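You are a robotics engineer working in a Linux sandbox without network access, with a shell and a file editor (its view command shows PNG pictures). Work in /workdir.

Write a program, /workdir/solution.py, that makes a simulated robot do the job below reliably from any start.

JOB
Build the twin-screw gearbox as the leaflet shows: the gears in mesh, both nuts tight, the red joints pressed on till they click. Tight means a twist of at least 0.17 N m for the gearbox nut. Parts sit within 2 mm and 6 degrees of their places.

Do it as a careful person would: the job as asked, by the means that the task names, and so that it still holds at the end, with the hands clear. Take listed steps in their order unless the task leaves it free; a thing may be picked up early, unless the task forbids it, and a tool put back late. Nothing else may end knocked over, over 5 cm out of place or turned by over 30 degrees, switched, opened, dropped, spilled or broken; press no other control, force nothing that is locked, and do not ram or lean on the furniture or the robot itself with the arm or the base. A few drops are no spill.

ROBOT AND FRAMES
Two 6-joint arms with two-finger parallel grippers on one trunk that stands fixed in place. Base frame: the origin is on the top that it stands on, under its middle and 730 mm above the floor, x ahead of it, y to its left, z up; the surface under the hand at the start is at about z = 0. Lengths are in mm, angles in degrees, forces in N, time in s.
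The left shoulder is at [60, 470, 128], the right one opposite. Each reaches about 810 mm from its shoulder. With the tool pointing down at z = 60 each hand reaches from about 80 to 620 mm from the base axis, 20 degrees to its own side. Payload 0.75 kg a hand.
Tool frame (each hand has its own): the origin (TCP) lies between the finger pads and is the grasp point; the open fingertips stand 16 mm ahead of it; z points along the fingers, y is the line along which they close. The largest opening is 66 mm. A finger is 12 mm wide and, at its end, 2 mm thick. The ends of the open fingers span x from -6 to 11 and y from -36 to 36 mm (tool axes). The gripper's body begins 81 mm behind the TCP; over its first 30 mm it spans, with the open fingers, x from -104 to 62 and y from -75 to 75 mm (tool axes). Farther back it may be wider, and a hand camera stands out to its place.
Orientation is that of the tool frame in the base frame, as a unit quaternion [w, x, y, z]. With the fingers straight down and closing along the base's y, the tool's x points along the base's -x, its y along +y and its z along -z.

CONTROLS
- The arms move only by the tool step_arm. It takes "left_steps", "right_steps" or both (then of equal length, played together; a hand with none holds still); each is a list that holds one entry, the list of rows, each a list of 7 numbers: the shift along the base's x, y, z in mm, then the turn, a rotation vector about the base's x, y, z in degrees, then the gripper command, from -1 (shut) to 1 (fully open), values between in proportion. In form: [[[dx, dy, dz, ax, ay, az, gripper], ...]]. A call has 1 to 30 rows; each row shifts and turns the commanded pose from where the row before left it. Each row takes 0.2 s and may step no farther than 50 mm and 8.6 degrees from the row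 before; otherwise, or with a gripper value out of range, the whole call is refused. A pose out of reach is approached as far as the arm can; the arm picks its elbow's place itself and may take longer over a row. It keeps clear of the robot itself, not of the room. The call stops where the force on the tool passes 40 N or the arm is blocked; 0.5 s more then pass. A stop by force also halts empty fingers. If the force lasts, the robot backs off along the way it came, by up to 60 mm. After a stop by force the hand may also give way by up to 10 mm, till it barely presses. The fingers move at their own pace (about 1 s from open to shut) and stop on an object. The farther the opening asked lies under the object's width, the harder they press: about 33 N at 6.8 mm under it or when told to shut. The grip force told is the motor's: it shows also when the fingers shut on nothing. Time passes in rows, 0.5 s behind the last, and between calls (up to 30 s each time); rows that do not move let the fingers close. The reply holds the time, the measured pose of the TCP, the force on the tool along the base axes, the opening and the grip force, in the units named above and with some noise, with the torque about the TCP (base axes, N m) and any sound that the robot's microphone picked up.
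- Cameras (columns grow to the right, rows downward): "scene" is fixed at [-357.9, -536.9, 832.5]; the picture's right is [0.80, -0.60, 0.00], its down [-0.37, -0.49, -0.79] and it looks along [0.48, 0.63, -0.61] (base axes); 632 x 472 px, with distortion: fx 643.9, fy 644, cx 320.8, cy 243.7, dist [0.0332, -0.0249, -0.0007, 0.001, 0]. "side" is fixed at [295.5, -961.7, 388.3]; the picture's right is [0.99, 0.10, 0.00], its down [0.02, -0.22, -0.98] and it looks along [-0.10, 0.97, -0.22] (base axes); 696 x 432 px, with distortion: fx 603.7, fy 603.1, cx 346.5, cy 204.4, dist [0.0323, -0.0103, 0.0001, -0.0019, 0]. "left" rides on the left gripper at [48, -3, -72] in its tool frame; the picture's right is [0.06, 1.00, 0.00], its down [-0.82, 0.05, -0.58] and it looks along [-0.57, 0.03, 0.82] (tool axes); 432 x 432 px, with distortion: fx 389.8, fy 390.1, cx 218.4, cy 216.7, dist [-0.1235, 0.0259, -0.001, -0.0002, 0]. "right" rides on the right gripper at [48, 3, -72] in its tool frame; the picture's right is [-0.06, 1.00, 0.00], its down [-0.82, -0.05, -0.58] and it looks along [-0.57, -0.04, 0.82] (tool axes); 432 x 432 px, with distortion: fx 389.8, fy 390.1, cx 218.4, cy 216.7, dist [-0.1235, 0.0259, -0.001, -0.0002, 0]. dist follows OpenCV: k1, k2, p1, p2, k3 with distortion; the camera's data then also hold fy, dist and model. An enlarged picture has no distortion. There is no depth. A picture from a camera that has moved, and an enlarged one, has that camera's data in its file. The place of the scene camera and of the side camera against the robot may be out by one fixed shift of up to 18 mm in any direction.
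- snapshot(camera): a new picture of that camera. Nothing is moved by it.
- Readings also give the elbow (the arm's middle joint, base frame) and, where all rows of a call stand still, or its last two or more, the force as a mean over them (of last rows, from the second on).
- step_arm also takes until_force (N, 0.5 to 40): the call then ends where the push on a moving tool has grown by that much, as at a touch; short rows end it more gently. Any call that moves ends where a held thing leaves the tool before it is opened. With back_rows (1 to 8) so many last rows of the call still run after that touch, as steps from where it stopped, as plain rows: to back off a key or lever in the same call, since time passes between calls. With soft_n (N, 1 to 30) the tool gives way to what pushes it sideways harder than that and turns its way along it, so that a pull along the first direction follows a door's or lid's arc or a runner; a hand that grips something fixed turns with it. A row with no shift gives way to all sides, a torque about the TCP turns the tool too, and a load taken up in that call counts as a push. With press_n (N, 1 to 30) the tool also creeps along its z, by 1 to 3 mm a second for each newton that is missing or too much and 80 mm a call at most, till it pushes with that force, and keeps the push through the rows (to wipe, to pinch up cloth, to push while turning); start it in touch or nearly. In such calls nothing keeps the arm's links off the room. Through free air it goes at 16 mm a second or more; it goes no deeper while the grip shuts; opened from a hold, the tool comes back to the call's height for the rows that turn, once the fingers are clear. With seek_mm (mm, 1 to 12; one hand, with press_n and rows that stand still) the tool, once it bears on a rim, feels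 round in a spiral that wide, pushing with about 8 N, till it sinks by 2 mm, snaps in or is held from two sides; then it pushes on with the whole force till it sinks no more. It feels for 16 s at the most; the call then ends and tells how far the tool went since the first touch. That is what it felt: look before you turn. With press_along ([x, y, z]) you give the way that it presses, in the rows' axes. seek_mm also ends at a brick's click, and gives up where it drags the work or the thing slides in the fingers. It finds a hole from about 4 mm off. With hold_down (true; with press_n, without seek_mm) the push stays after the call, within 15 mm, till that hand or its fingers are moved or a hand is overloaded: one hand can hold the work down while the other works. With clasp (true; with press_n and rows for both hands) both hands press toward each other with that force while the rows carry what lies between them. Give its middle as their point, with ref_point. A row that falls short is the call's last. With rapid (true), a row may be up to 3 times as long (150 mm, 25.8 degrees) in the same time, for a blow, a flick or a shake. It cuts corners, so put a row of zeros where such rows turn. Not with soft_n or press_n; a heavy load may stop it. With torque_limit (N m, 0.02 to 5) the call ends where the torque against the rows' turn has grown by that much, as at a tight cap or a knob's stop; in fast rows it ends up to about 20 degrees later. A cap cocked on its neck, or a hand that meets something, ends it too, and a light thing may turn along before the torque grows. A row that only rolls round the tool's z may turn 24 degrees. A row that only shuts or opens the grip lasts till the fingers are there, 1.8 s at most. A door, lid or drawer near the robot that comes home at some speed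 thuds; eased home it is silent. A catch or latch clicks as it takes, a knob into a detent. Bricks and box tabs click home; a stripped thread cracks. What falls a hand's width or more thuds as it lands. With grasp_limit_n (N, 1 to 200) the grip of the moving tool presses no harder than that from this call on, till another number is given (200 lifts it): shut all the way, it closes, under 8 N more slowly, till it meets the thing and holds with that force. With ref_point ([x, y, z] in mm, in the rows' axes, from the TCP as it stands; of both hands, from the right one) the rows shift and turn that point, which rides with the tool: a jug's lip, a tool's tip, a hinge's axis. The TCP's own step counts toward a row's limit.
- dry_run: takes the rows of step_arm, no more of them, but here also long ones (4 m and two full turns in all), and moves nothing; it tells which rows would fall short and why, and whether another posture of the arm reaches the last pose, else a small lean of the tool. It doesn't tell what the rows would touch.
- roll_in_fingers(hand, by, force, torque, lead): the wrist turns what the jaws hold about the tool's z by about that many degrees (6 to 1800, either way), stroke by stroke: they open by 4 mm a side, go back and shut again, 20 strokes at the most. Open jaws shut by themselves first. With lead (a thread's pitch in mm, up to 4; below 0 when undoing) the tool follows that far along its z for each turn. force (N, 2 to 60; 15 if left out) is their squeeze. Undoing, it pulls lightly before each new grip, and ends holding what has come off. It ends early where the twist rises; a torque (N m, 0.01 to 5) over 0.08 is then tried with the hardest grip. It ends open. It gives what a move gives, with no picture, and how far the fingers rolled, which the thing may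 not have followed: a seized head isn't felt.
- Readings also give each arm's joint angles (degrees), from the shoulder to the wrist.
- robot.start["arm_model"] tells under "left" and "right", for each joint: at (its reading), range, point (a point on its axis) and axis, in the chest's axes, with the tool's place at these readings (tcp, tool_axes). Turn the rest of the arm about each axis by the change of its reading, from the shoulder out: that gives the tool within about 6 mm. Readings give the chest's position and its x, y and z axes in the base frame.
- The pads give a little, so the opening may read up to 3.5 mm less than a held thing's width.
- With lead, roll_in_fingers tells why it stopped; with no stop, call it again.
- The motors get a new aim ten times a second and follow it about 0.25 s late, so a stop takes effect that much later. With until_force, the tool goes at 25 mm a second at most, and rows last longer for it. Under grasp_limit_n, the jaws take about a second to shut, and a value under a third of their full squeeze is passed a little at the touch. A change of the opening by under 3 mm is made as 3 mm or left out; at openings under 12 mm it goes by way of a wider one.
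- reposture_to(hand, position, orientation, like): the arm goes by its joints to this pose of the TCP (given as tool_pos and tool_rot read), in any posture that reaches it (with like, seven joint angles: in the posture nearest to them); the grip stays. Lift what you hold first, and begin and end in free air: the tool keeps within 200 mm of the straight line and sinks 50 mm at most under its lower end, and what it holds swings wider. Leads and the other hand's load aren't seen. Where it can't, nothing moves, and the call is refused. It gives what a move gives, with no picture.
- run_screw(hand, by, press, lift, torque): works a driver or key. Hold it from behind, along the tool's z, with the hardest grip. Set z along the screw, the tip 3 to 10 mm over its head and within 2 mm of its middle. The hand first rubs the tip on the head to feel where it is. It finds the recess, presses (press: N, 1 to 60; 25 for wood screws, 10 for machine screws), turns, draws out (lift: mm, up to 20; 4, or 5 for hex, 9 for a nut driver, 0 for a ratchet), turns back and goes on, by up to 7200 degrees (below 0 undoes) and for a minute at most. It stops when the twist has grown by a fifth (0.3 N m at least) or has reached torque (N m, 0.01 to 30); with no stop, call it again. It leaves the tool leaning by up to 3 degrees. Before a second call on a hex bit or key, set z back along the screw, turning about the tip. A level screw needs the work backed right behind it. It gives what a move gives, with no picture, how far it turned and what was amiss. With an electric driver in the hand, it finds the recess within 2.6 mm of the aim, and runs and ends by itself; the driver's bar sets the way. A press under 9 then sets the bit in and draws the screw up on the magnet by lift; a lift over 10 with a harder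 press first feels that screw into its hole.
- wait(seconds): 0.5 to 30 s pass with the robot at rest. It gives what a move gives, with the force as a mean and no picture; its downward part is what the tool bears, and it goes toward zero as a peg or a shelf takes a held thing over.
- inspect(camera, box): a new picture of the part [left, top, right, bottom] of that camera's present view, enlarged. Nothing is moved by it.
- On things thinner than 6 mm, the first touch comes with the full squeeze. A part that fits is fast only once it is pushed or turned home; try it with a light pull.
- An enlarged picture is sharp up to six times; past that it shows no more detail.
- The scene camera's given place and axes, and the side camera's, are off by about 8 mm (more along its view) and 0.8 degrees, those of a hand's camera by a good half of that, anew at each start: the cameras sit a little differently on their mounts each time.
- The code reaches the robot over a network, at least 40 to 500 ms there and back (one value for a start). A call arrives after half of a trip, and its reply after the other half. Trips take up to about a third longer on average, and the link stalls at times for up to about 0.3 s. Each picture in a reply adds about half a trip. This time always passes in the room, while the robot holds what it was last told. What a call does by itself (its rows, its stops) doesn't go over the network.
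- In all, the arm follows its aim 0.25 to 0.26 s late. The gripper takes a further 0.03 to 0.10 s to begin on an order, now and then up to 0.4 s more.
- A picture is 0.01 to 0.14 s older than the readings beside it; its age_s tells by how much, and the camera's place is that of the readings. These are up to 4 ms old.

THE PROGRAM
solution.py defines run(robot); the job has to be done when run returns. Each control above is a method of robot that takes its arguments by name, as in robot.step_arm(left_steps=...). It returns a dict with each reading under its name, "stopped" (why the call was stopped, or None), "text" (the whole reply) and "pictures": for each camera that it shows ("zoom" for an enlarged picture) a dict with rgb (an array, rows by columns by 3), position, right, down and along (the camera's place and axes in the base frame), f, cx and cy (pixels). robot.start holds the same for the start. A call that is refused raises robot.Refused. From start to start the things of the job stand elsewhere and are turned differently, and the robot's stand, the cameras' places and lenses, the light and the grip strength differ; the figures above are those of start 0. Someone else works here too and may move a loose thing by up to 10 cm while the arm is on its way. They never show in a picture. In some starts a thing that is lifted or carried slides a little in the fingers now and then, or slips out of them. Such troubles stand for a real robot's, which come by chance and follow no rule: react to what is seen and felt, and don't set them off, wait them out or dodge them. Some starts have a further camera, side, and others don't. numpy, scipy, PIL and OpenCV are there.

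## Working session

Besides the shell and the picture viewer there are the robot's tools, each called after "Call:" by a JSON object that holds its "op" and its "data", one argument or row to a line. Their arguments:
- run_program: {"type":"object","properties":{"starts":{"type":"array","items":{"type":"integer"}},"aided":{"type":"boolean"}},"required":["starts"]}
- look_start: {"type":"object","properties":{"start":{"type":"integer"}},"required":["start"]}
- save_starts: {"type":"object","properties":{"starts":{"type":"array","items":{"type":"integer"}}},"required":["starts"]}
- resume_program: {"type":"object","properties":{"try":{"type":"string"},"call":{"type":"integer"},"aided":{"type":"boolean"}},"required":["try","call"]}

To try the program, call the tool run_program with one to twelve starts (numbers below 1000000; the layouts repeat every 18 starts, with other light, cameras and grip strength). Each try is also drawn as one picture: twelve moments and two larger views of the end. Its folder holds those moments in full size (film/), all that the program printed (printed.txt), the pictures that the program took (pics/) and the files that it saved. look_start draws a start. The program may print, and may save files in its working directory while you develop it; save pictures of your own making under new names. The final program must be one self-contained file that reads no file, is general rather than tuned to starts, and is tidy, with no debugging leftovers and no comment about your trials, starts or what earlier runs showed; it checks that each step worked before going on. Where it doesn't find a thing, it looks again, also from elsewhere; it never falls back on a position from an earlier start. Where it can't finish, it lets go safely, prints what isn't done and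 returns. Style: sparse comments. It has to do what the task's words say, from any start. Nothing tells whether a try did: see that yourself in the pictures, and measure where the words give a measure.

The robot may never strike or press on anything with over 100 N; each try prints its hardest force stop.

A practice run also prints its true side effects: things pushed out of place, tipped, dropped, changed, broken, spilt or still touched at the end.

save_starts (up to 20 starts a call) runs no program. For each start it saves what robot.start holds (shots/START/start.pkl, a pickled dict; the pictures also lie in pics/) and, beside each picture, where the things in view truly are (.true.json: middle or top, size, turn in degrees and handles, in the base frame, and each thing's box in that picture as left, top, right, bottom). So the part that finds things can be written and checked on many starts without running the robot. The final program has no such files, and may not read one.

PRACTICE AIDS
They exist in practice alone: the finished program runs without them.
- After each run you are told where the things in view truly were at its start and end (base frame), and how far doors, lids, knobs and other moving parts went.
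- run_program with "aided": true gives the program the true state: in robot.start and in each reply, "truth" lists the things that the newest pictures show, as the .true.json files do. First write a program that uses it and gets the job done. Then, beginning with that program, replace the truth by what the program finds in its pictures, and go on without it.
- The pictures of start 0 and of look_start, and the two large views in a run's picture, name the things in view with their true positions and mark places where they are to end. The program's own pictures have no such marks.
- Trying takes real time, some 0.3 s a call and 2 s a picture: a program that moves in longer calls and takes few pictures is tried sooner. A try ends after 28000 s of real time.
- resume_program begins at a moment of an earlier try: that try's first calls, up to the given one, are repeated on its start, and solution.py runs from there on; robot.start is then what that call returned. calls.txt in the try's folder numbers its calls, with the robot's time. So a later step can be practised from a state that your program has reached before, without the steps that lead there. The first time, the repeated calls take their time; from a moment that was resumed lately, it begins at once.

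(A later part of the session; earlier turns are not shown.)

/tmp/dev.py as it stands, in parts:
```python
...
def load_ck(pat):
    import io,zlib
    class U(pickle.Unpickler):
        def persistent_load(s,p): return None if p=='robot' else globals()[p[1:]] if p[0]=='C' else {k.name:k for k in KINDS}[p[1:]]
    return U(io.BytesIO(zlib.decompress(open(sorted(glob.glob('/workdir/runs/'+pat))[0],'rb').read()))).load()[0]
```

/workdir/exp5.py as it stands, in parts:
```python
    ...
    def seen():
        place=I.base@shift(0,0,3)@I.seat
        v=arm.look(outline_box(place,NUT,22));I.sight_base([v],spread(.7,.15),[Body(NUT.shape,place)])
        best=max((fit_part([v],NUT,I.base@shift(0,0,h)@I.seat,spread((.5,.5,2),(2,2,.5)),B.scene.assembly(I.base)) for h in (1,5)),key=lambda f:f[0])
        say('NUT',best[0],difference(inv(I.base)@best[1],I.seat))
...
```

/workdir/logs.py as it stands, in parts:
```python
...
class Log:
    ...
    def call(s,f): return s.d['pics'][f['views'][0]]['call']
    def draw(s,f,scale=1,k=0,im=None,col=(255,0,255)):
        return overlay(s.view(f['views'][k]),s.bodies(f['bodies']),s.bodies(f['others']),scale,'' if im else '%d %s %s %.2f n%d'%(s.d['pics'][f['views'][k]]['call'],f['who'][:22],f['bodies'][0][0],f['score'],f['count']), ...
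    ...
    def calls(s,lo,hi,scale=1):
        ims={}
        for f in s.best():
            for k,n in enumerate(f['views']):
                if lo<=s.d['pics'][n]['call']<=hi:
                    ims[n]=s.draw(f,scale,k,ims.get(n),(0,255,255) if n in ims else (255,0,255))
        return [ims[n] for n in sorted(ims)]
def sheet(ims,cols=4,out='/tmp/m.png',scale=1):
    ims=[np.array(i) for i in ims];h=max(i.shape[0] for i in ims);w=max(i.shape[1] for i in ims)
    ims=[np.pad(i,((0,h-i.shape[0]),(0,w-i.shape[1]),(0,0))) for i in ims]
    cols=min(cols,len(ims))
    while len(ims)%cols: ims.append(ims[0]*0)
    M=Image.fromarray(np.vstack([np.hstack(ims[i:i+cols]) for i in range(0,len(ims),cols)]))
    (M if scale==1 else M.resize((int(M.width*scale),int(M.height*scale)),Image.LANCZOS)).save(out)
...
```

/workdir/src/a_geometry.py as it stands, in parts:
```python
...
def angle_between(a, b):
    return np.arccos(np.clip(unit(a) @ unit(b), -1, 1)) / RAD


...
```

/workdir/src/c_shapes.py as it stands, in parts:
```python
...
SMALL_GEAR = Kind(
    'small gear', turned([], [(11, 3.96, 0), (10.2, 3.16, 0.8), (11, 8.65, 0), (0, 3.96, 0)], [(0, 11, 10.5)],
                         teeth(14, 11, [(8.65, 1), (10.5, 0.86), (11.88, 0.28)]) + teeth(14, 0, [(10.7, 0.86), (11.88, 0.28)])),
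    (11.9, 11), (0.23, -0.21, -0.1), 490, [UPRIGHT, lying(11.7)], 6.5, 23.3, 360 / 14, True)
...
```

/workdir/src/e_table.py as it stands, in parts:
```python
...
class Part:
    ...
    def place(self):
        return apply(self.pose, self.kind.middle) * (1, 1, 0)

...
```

View /workdir/runs/029_start26/film.png

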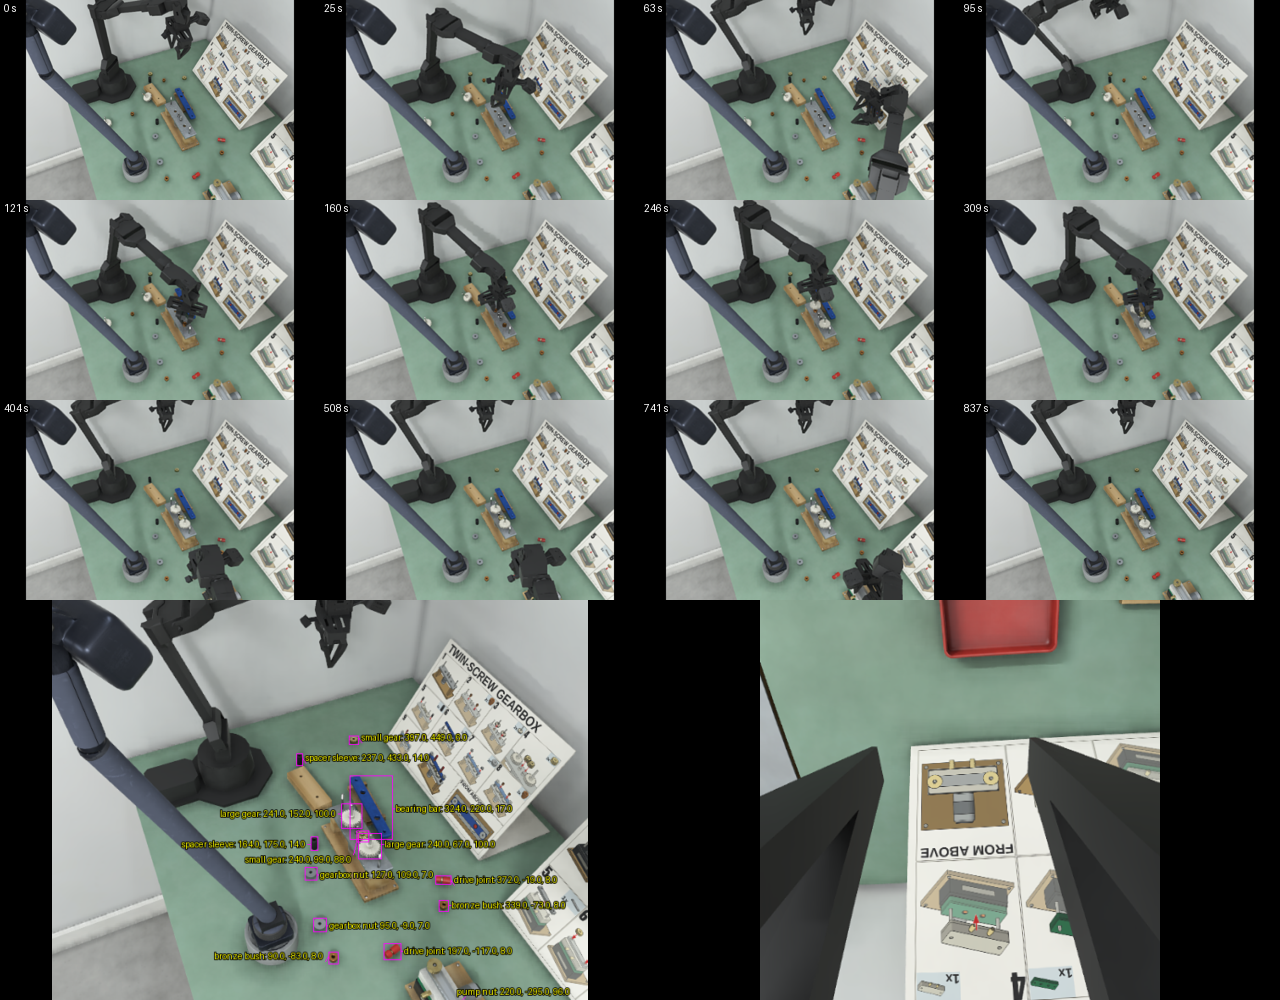

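```bash
cd /workdir && python3 - <<'E'
import sys; sys.path.insert(0,'/workdir')
from logs import *
L=Log('029_start26')
for k in ('00','04','05'):
    B=load_ck(f'029_start26/ck_{k}*');print(k,[(p.place[:2].round(0).tolist(),round(float(p.merit),2)) for p in B.scene.parts if p.kind is SMALL_GEAR])
sheet(L.calls(152,161)+L.calls(184,195)+L.calls(243,249),5,scale=.62)
E
```

```text
00 [([186.0, -258.0], 0.47), ([401.0, 384.0], 0.95), ([256.0, 480.0], 0.83), ([202.0, -344.0], 0.54), ([230.0, -173.0], 0.31), ([285.0, 69.0], 0.26), ([299.0, -198.0], 0.34)]
04 [([186.0, -258.0], 0.47), ([402.0, 390.0], 0.95), ([256.0, 480.0], 0.83), ([202.0, -344.0], 0.54), ([230.0, -173.0], 0.31), ([285.0, 69.0], 0.26), ([299.0, -198.0], 0.34), ([197.0, 205.0], 0.28)]
05 [([186.0, -258.0], 0.47), ([202.0, -344.0], 0.54), ([230.0, -173.0], 0.31), ([285.0, 69.0], 0.26), ([299.0, -198.0], 0.34), ([197.0, 205.0], 0.28)]
```

View /tmp/m.png

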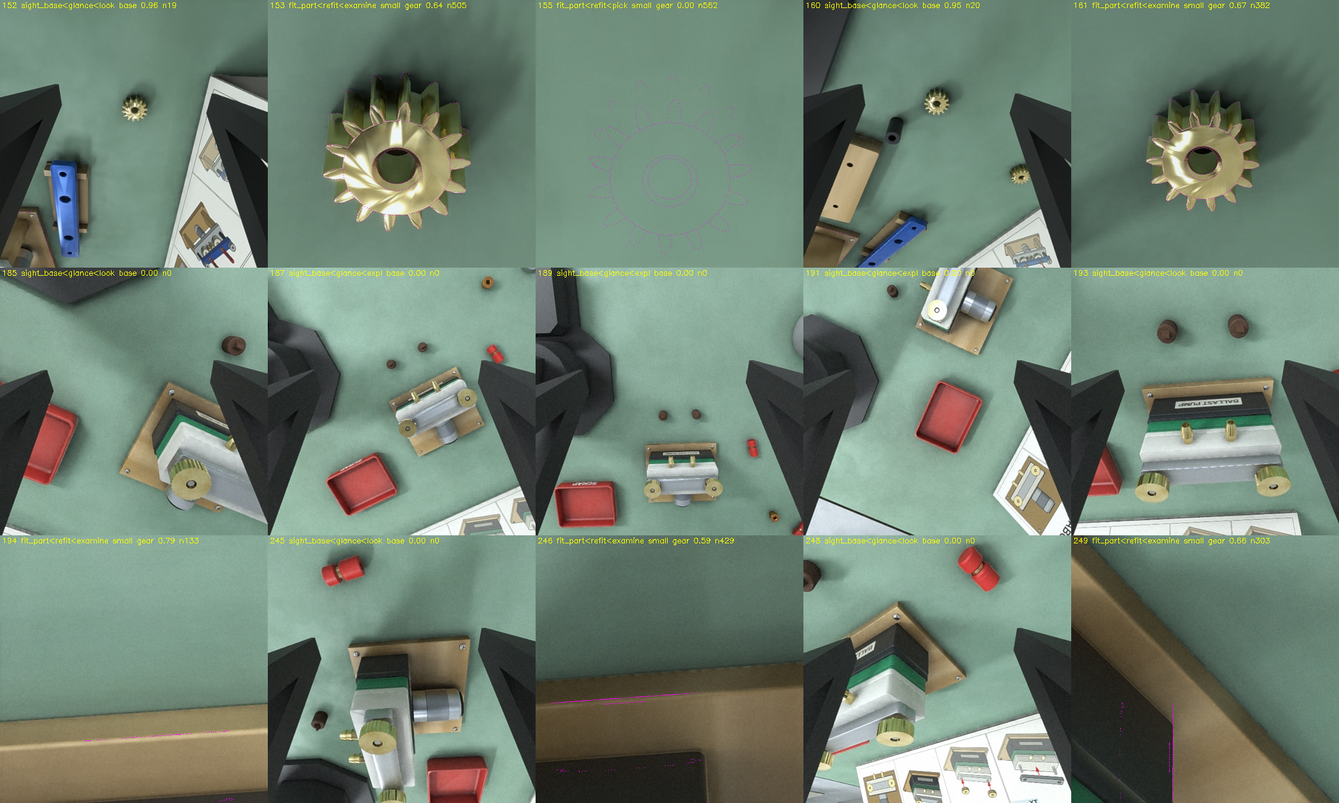

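```bash
cd /workdir && python3 - <<'E'
import sys; sys.path.insert(0,'/workdir')
from logs import *
a=Log('029_start32').calls(270,284);b=Log('029_start40').calls(268,287);c=Log('029_start36').calls(655,664)
print(len(a),len(b),len(c))
sheet(a[-5:]+b[-5:]+c[-5:],5,scale=.62)
E
sed -n '/\[26[0-9]\]/p;/\[27[0-9]\]/p' runs/029_start40/say.txt | tail -8; grep -B7 "slid in" runs/029_start36/say.txt; grep -h -A1 "^\[[0-9]*\]  insert" runs/02[89]*/say.txt >/dev/null; for f in runs/02[89]*/say.txt; do sed -n '/\] bar /,/ base /p' $f | grep -E "  hold|base" | head -3| tr '\n' ' ' | cut -c1-175; echo; done
```

```text
5 7 4
[263]   base 0.65 464 [-0.15  0.15 -0.11 -0.15 -0.01  0.16]
[263]   measured 0 0.71 [-0.18  0.17 -0.03 -0.4   0.09 -0.  ]
[271] bar [455.72  81.49   0.  ] [-0.1  -0.31  0.94] left direct 4.13 1.46 lean 10.0 [ 48.88  48.87  43.46 -13.53  89.03 -41.49]
[273]  pick 0.52 [ 0.73 -0.69  0.06 -5.81  1.73  0.57]
[275]  at [ 0.13  0.33  0.28 -0.14 -0.1   0.14]
[278]  hold [-3.26 -0.01 -7.95 -0.3   0.27  0.3 ] 25.3
[278]  insert 2.71 [ 55.02  22.55  73.7    2.86  74.62 -36.84]
[657]    ! step_arm stopped in row 2 (left hand): it sank and bears again, or is held from two sides; the commanded pose is now the measured one {}
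[657]   seek [ 3.01  2.04  5.93 -0.4  -1.49  0.82] [ 1.8 -6.2  3.7]
[658]   hold [ 2.73  1.3  -3.91 -1.57  9.85  2.21]
[658]   base 0.6 237 [-3.07 -0.96 -0.72  0.04 -0.06  0.17]
[658]   seen [-0.95 -0.92  7.8  -5.51  7.36  0.79]
[660]   hold [-0.13 -0.    0.18 -0.03 -0.43  0.06]
[660]   base 0.68 123 [-0.03 -0.25  0.09 -0.08  0.03  0.04]
[660] FAILED the joint slid in the fingers
[252]  hold [-0.88  0.09 -1.06 -0.36  0.02  0.28] 25.2 [254]   hold [-0.11  0.    0.35 -0.08 -0.41  0.02] [254]   base 0.85 102 [ 0.38  0.   -0.99  0.06  0.14  0.09] 

[267]  hold [ 0.17  0.06 -0.73 -0.46  0.22  0.15] 25.1 [269]   hold [-0.03 -0.    0.11 -0.17  0.04 -0.02] [269]   base 0.94 158 [ 0.23 -0.03  1.   -0.02 -0.03 -0.05] 

[253]  hold [-0.74  0.13 -0.16 -0.42  0.42  0.04] 25.4 [255]   hold [-0.1   0.02  0.12 -0.26 -0.38  0.07] [255]   base 0.87 71 [-0.02  0.01  0.    0.02  0.05  0.14] 

[252]  hold [ 0.44  0.03 -0.52 -0.32 -0.07  0.28] 25.2 [254]   hold [-0.11  0.01  0.17  0.07 -0.15 -0.02] [254]   base 0.76 114 [1.43 0.04 0.5  0.05 0.31 0.11] 


[268]  hold [ 0.6   0.03 -1.16 -0.03 -0.16  0.01] 25.4 [270]   hold [-0.15  0.    0.17 -0.02 -0.1   0.02] [270]   base 0.73 73 [0.33 0.04 0.05 0.04 0.14 0.26] 

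[267]  hold [-0.35  0.   -0.39 -0.3   0.36 -0.01] 25.2 [269]   hold [-0.12  0.02  0.09 -0.16 -0.2   0.04] [269]   base 0.95 65 [-0.09 -0.01  0.01 -0.01 -0.03 -0.04] 

[270]  hold [-0.47  0.11 -0.65 -0.66 -0.04  0.06] 25.3 [272]   hold [-0.14  0.01  0.17 -0.19 -0.16  0.08] [272]   base 0.91 63 [-0.1   0.01  0.01  0.01  0.08  0.06] 

[283]  hold [ 0.99  0.12  1.82 -0.41 -0.01 -0.28] 25.2 [285]   hold [-0.17 -0.02  0.11  0.08 -0.    0.02] [285]   base 0.85 52 [-0.16  0.16 -0.1   0.04 -0.06  0.  ] 

[297]  hold [-1.24  0.05 -1.11 -0.03  0.19 -0.04] 25.3 [299]   hold [-0.13  0.01  0.22 -0.04 -0.14  0.02] [299]   base 0.89 68 [ 0.28  0.02 -0.03  0.02  0.09  0.12] 

[274]  hold [ 0.55  0.02  0.58  0.16 -0.27  0.17] 25.3 [276]   hold [-0.5  -0.    3.3  -0.04 -0.11 -0.17] [276]   base 0.79 138 [ 0.25  0.04 -0.54  0.08 -0.1   0.12] 

[290]  hold [-1.15  0.1   2.25 -0.44  0.14 -0.04] 25.2 [293]   hold [ 0.   -0.02  1.99 -0.05 -0.17 -0.03] [293]   base 0.72 120 [-0.18  0.02 -0.28  0.02  0.14  0.25] 

[282]  hold [ 1.39  0.02  1.54  0.08  0.66 -0.08] 25.2 [284]   hold [-0.1  -0.04  0.04  0.   -0.2  -0.  ] [284]   base 0.85 151 [ 1.17 -0.08  0.3  -0.09  0.39 -0.1 ] 


[267]  hold [-0.07  0.06 -0.04 -0.2   0.28  0.13] 25.2 [269]   hold [-0.09  0.01  0.1  -0.19 -0.12 -0.02] [269]   base 0.78 71 [-0.09  0.02  0.    0.03 -0.06  0.16] 

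[289]  hold [-0.49  0.1  -1.51 -0.57  0.35 -0.37] 25.1 [291]   hold [-0.1   0.    0.1  -0.14 -0.05  0.  ] [291]   base 0.85 70 [ 0.04  0.02 -0.    0.02  0.04  0.14] 

[281]  hold [-0.54  0.07 -0.56 -0.1  -0.02 -0.21] 25.2 [283]   hold [-0.18  0.01  0.42 -0.07 -0.28  0.03] [283]   base 0.74 159 [ 0.14  0.08  0.09  0.14 -0.01 -0.08] 

[276]  hold [-0.88 -0.02 -1.57  0.08  0.38  0.04] 25.5 [278]   hold [-0.09 -0.01  0.14  0.02 -0.07 -0.02] [278]   base 0.94 28 [-0.21 -0.01  0.01  0.    0.04  0.04] 

[256]  hold [ 0.56  0.06 -0.15 -0.3   0.19 -0.04] 25.3 [258]   hold [-0.05  0.03  0.1  -0.12 -0.15 -0.01] [258]   base 0.84 72 [ 0.2   0.04 -0.03  0.04  0.05  0.18] 

[273]  hold [-0.99  0.08 -0.59  0.1  -0.05 -0.37] 25.1 [275]   hold [-0.03 -0.02  0.08  0.29 -0.06  0.06] [275]   base 0.84 57 [ 0.2   0.07 -0.07  0.02 -0.01  0.03] 

[260]  hold [-0.66 -0.03 -1.78 -0.05 -0.25  0.  ] 25.2 [262]   hold [-0.23 -0.    0.19 -0.02  0.06  0.01] [262]   base 0.9 65 [ 0.13  0.    0.02  0.01  0.   -0.03] 

[296]  hold [ 0.92  0.09  1.25 -0.03  0.54  0.  ] 25.2 [298]   hold [-0.16 -0.04  0.24 -0.09 -0.27  0.03] [298]   base 0.88 133 [ 0.04 -0.02  0.82 -0.    0.01  0.19] 

[273]  hold [-1.62  0.04 -0.68 -0.06  0.09  0.13] 25.5 [275]   hold [-0.21  0.02  0.31  0.   -0.32  0.01] [275]   base 0.62 155 [-0.55  0.02 -1.2   0.02 -0.16  0.08] 

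[278]  hold [-3.26 -0.01 -7.95 -0.3   0.27  0.3 ] 25.3 [280]   hold [-0.05  0.01  0.    0.02 -0.05 -0.02] [280]   base 0.0 0 [0. 0. 0. 0. 0. 0.] 
```

View /tmp/m.png

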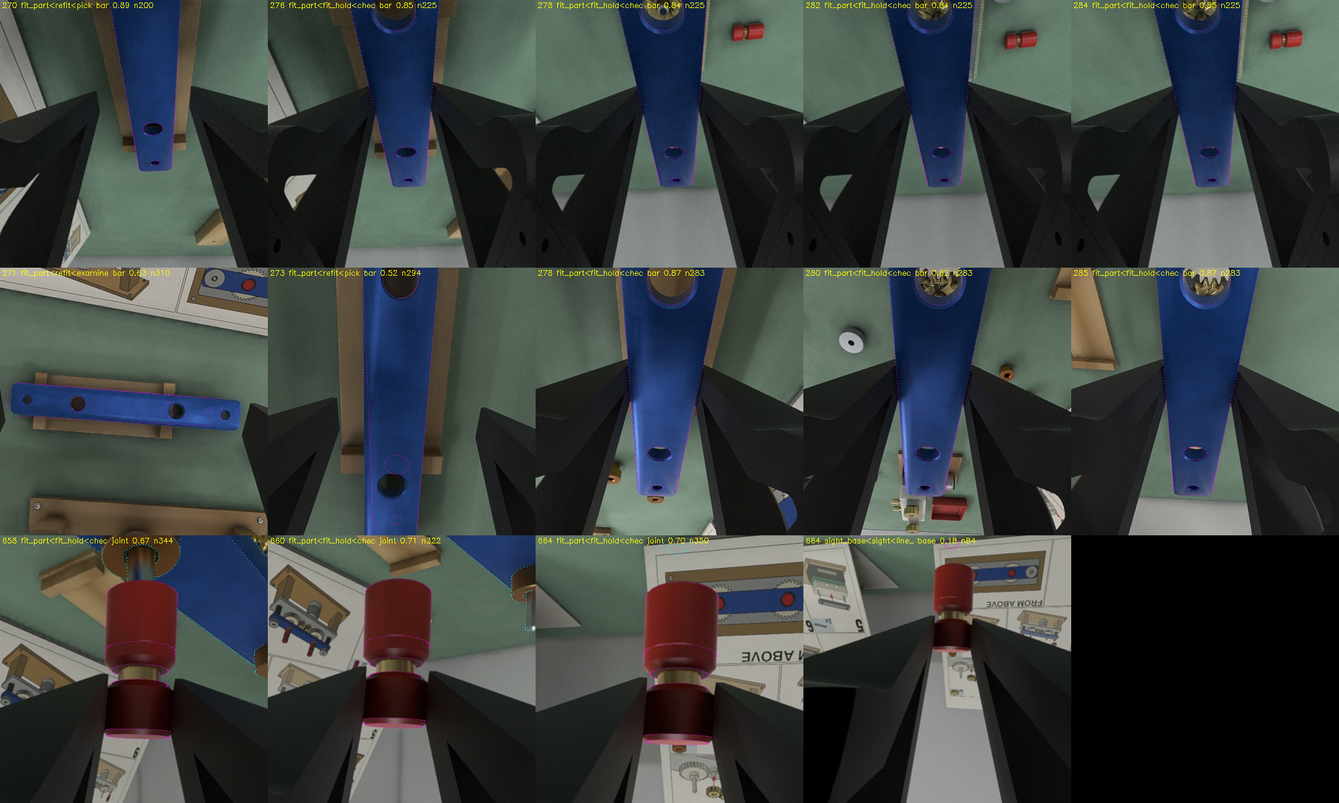

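```bash
cd /workdir && cat > /tmp/t_b.py <<'E'
import sys,time; sys.path.insert(0,'/workdir')
from logs import *
for d in sorted(glob.glob('/workdir/runs/02[89]_*')):
    run=d.split('/')[-1];L=Log(run);seen={}
    for f in L.fits:
        if f['bodies'][0][0]=='bar' and ('examine' in f['who'] or 'pick' in f['who'] and 'refit' in f['who']): seen.setdefault(f['views'][0],[]).append(f)
    out=[]
    for n,fs in seen.items():
        f=max(fs,key=lambda f:f['score']*(f['count']>40));T=f['bodies'][0][1];out.append('%d %s %.2f n%d z%.1f tilt%.1f'%(L.call(f),'ex' if 'examine' in f['who'] else 'pk',f['score'],len(fs),T[2,3],angle_between(T[:3,2],Z)))
    print(run,' | '.join(out))
L=Log('029_start40');fs=[f for f in L.fits if L.call(f)==271]
for f in sorted(fs,key=lambda f:-f['score'])[:400:14][:10]: T=f['bodies'][0][1];print('%.2f'%f['score'],f['count'],T[:3,3],T[:3,2],'start',f['start'][0][1][:3,3],f['start'][0][1][:3,2])
flat=[f for f in fs if angle_between(f['bodies'][0][1][:3,2],Z)<5];f=max(flat,key=lambda f:f['score'])
sheet([L.draw(f,1.5),L.draw(max(fs,key=lambda f:f['score']),1.5)],2)
E
python3 /tmp/t_b.py
```

```text
028_start18 245 ex 0.94 n84 z13.7 tilt2.3 | 247 pk 0.83 n12 z13.6 tilt1.9
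028_start19 260 ex 0.94 n84 z13.2 tilt2.1 | 262 pk 0.89 n12 z13.2 tilt1.7
028_start20 246 ex 0.91 n84 z13.0 tilt2.6 | 248 pk 0.88 n12 z13.5 tilt3.2
028_start21 245 ex 0.91 n84 z13.2 tilt1.7 | 247 pk 0.78 n12 z13.2 tilt1.5
028_start22 
028_start23 260 ex 0.92 n84 z12.7 tilt1.1 | 262 pk 0.90 n12 z13.4 tilt1.7
028_start24 258 ex 0.69 n62 z13.2 tilt1.5 | 260 pk 0.89 n12 z13.7 tilt2.8
028_start25 261 ex 0.77 n60 z11.7 tilt5.7 | 263 pk 0.77 n12 z13.6 tilt2.0
028_start27 270 ex 0.85 n84 z12.3 tilt2.3 | 272 pk 0.91 n12 z13.1 tilt2.5
028_start30 289 ex 0.94 n84 z12.9 tilt1.1 | 291 pk 0.81 n12 z13.3 tilt0.7
028_start33 266 ex 0.92 n62 z12.5 tilt1.4 | 268 pk 0.86 n12 z13.1 tilt0.7
028_start35 260 ex 0.88 n73 z14.2 tilt2.7 | 262 pk 0.91 n12 z13.3 tilt2.0 | 281 ex 0.85 n95 z12.5 tilt1.6 | 283 pk 0.88 n12 z13.1 tilt0.3
029_start22 273 ex 0.90 n95 z13.1 tilt2.5 | 275 pk 0.85 n12 z13.5 tilt1.2
029_start26 
029_start28 260 ex 0.89 n84 z13.6 tilt1.6 | 262 pk 0.89 n12 z13.3 tilt2.2
029_start29 282 ex 0.91 n84 z13.3 tilt1.4 | 284 pk 0.86 n12 z13.5 tilt1.2
029_start31 273 ex 0.89 n84 z12.7 tilt2.1 | 275 pk 0.74 n12 z13.1 tilt1.4
029_start32 267 ex 0.85 n84 z14.2 tilt0.2 | 270 pk 0.89 n12 z14.2 tilt0.1
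029_start34 249 ex 0.92 n126 z13.3 tilt2.2 | 251 pk 0.77 n12 z13.5 tilt1.7
029_start36 266 ex 0.94 n84 z13.7 tilt1.3 | 268 pk 0.79 n12 z13.5 tilt0.5
029_start37 253 ex 0.89 n106 z12.7 tilt2.3 | 255 pk 0.89 n12 z13.6 tilt1.4
029_start38 289 ex 0.91 n84 z12.7 tilt1.8 | 291 pk 0.91 n12 z13.3 tilt1.5
029_start39 266 ex 0.88 n84 z13.2 tilt1.3 | 268 pk 0.87 n12 z13.1 tilt1.2
029_start40 271 ex 0.63 n263 z5.0 tilt19.3 | 273 pk 0.52 n12 z5.1 tilt13.1 | 299 ex 0.90 n106 z13.3 tilt1.3 | 301 pk 0.92 n12 z13.9 tilt1.5
0.63 310 [456.14  82.74   4.97] [-0.1  -0.31  0.94] start [456.12  82.74   5.11] [-0.1  -0.31  0.94]
0.57 232 [547.39  33.03  18.55] [-0.11  0.4   0.91] start [546.79  30.66  19.51] [-0.1   0.4   0.91]
0.54 216 [543.27  15.86  25.54] [-0.11  0.4   0.91] start [543.29  16.2   25.38] [-0.1   0.4   0.91]
0.50 277 [545.94  75.65  14.4 ] [0.34 0.27 0.9 ] start [546.36  77.24  13.72] [0.34 0.27 0.9 ]
0.47 239 [545.27  41.84   5.2 ] [0.41 0.42 0.81] start [451.12  73.01   0.15] [0.14 0.24 0.96]
0.41 247 [455.69  31.66   1.58] [-0.02  0.03  1.  ] start [455.85  35.44   1.44] [-0.02  0.03  1.  ]
0.39 265 [456.41  44.06   1.21] [-0.02  0.03  1.  ] start [456.3   43.43   1.23] [-0.02  0.03  1.  ]
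0.38 274 [456.93  45.6  -14.05] [-0.02 -0.27  0.96] start [456.98  44.23 -14.51] [-0.02 -0.26  0.96]
0.38 275 [456.09  47.24  13.56] [-0.03  0.    1.  ] start [456.03  47.17  13.63] [-0.03  0.    1.  ]
0.37 310 [458.09  75.33   0.41] [-0.02  0.03  1.  ] start [458.09  75.37   0.39] [-0.02  0.03  1.  ]
```

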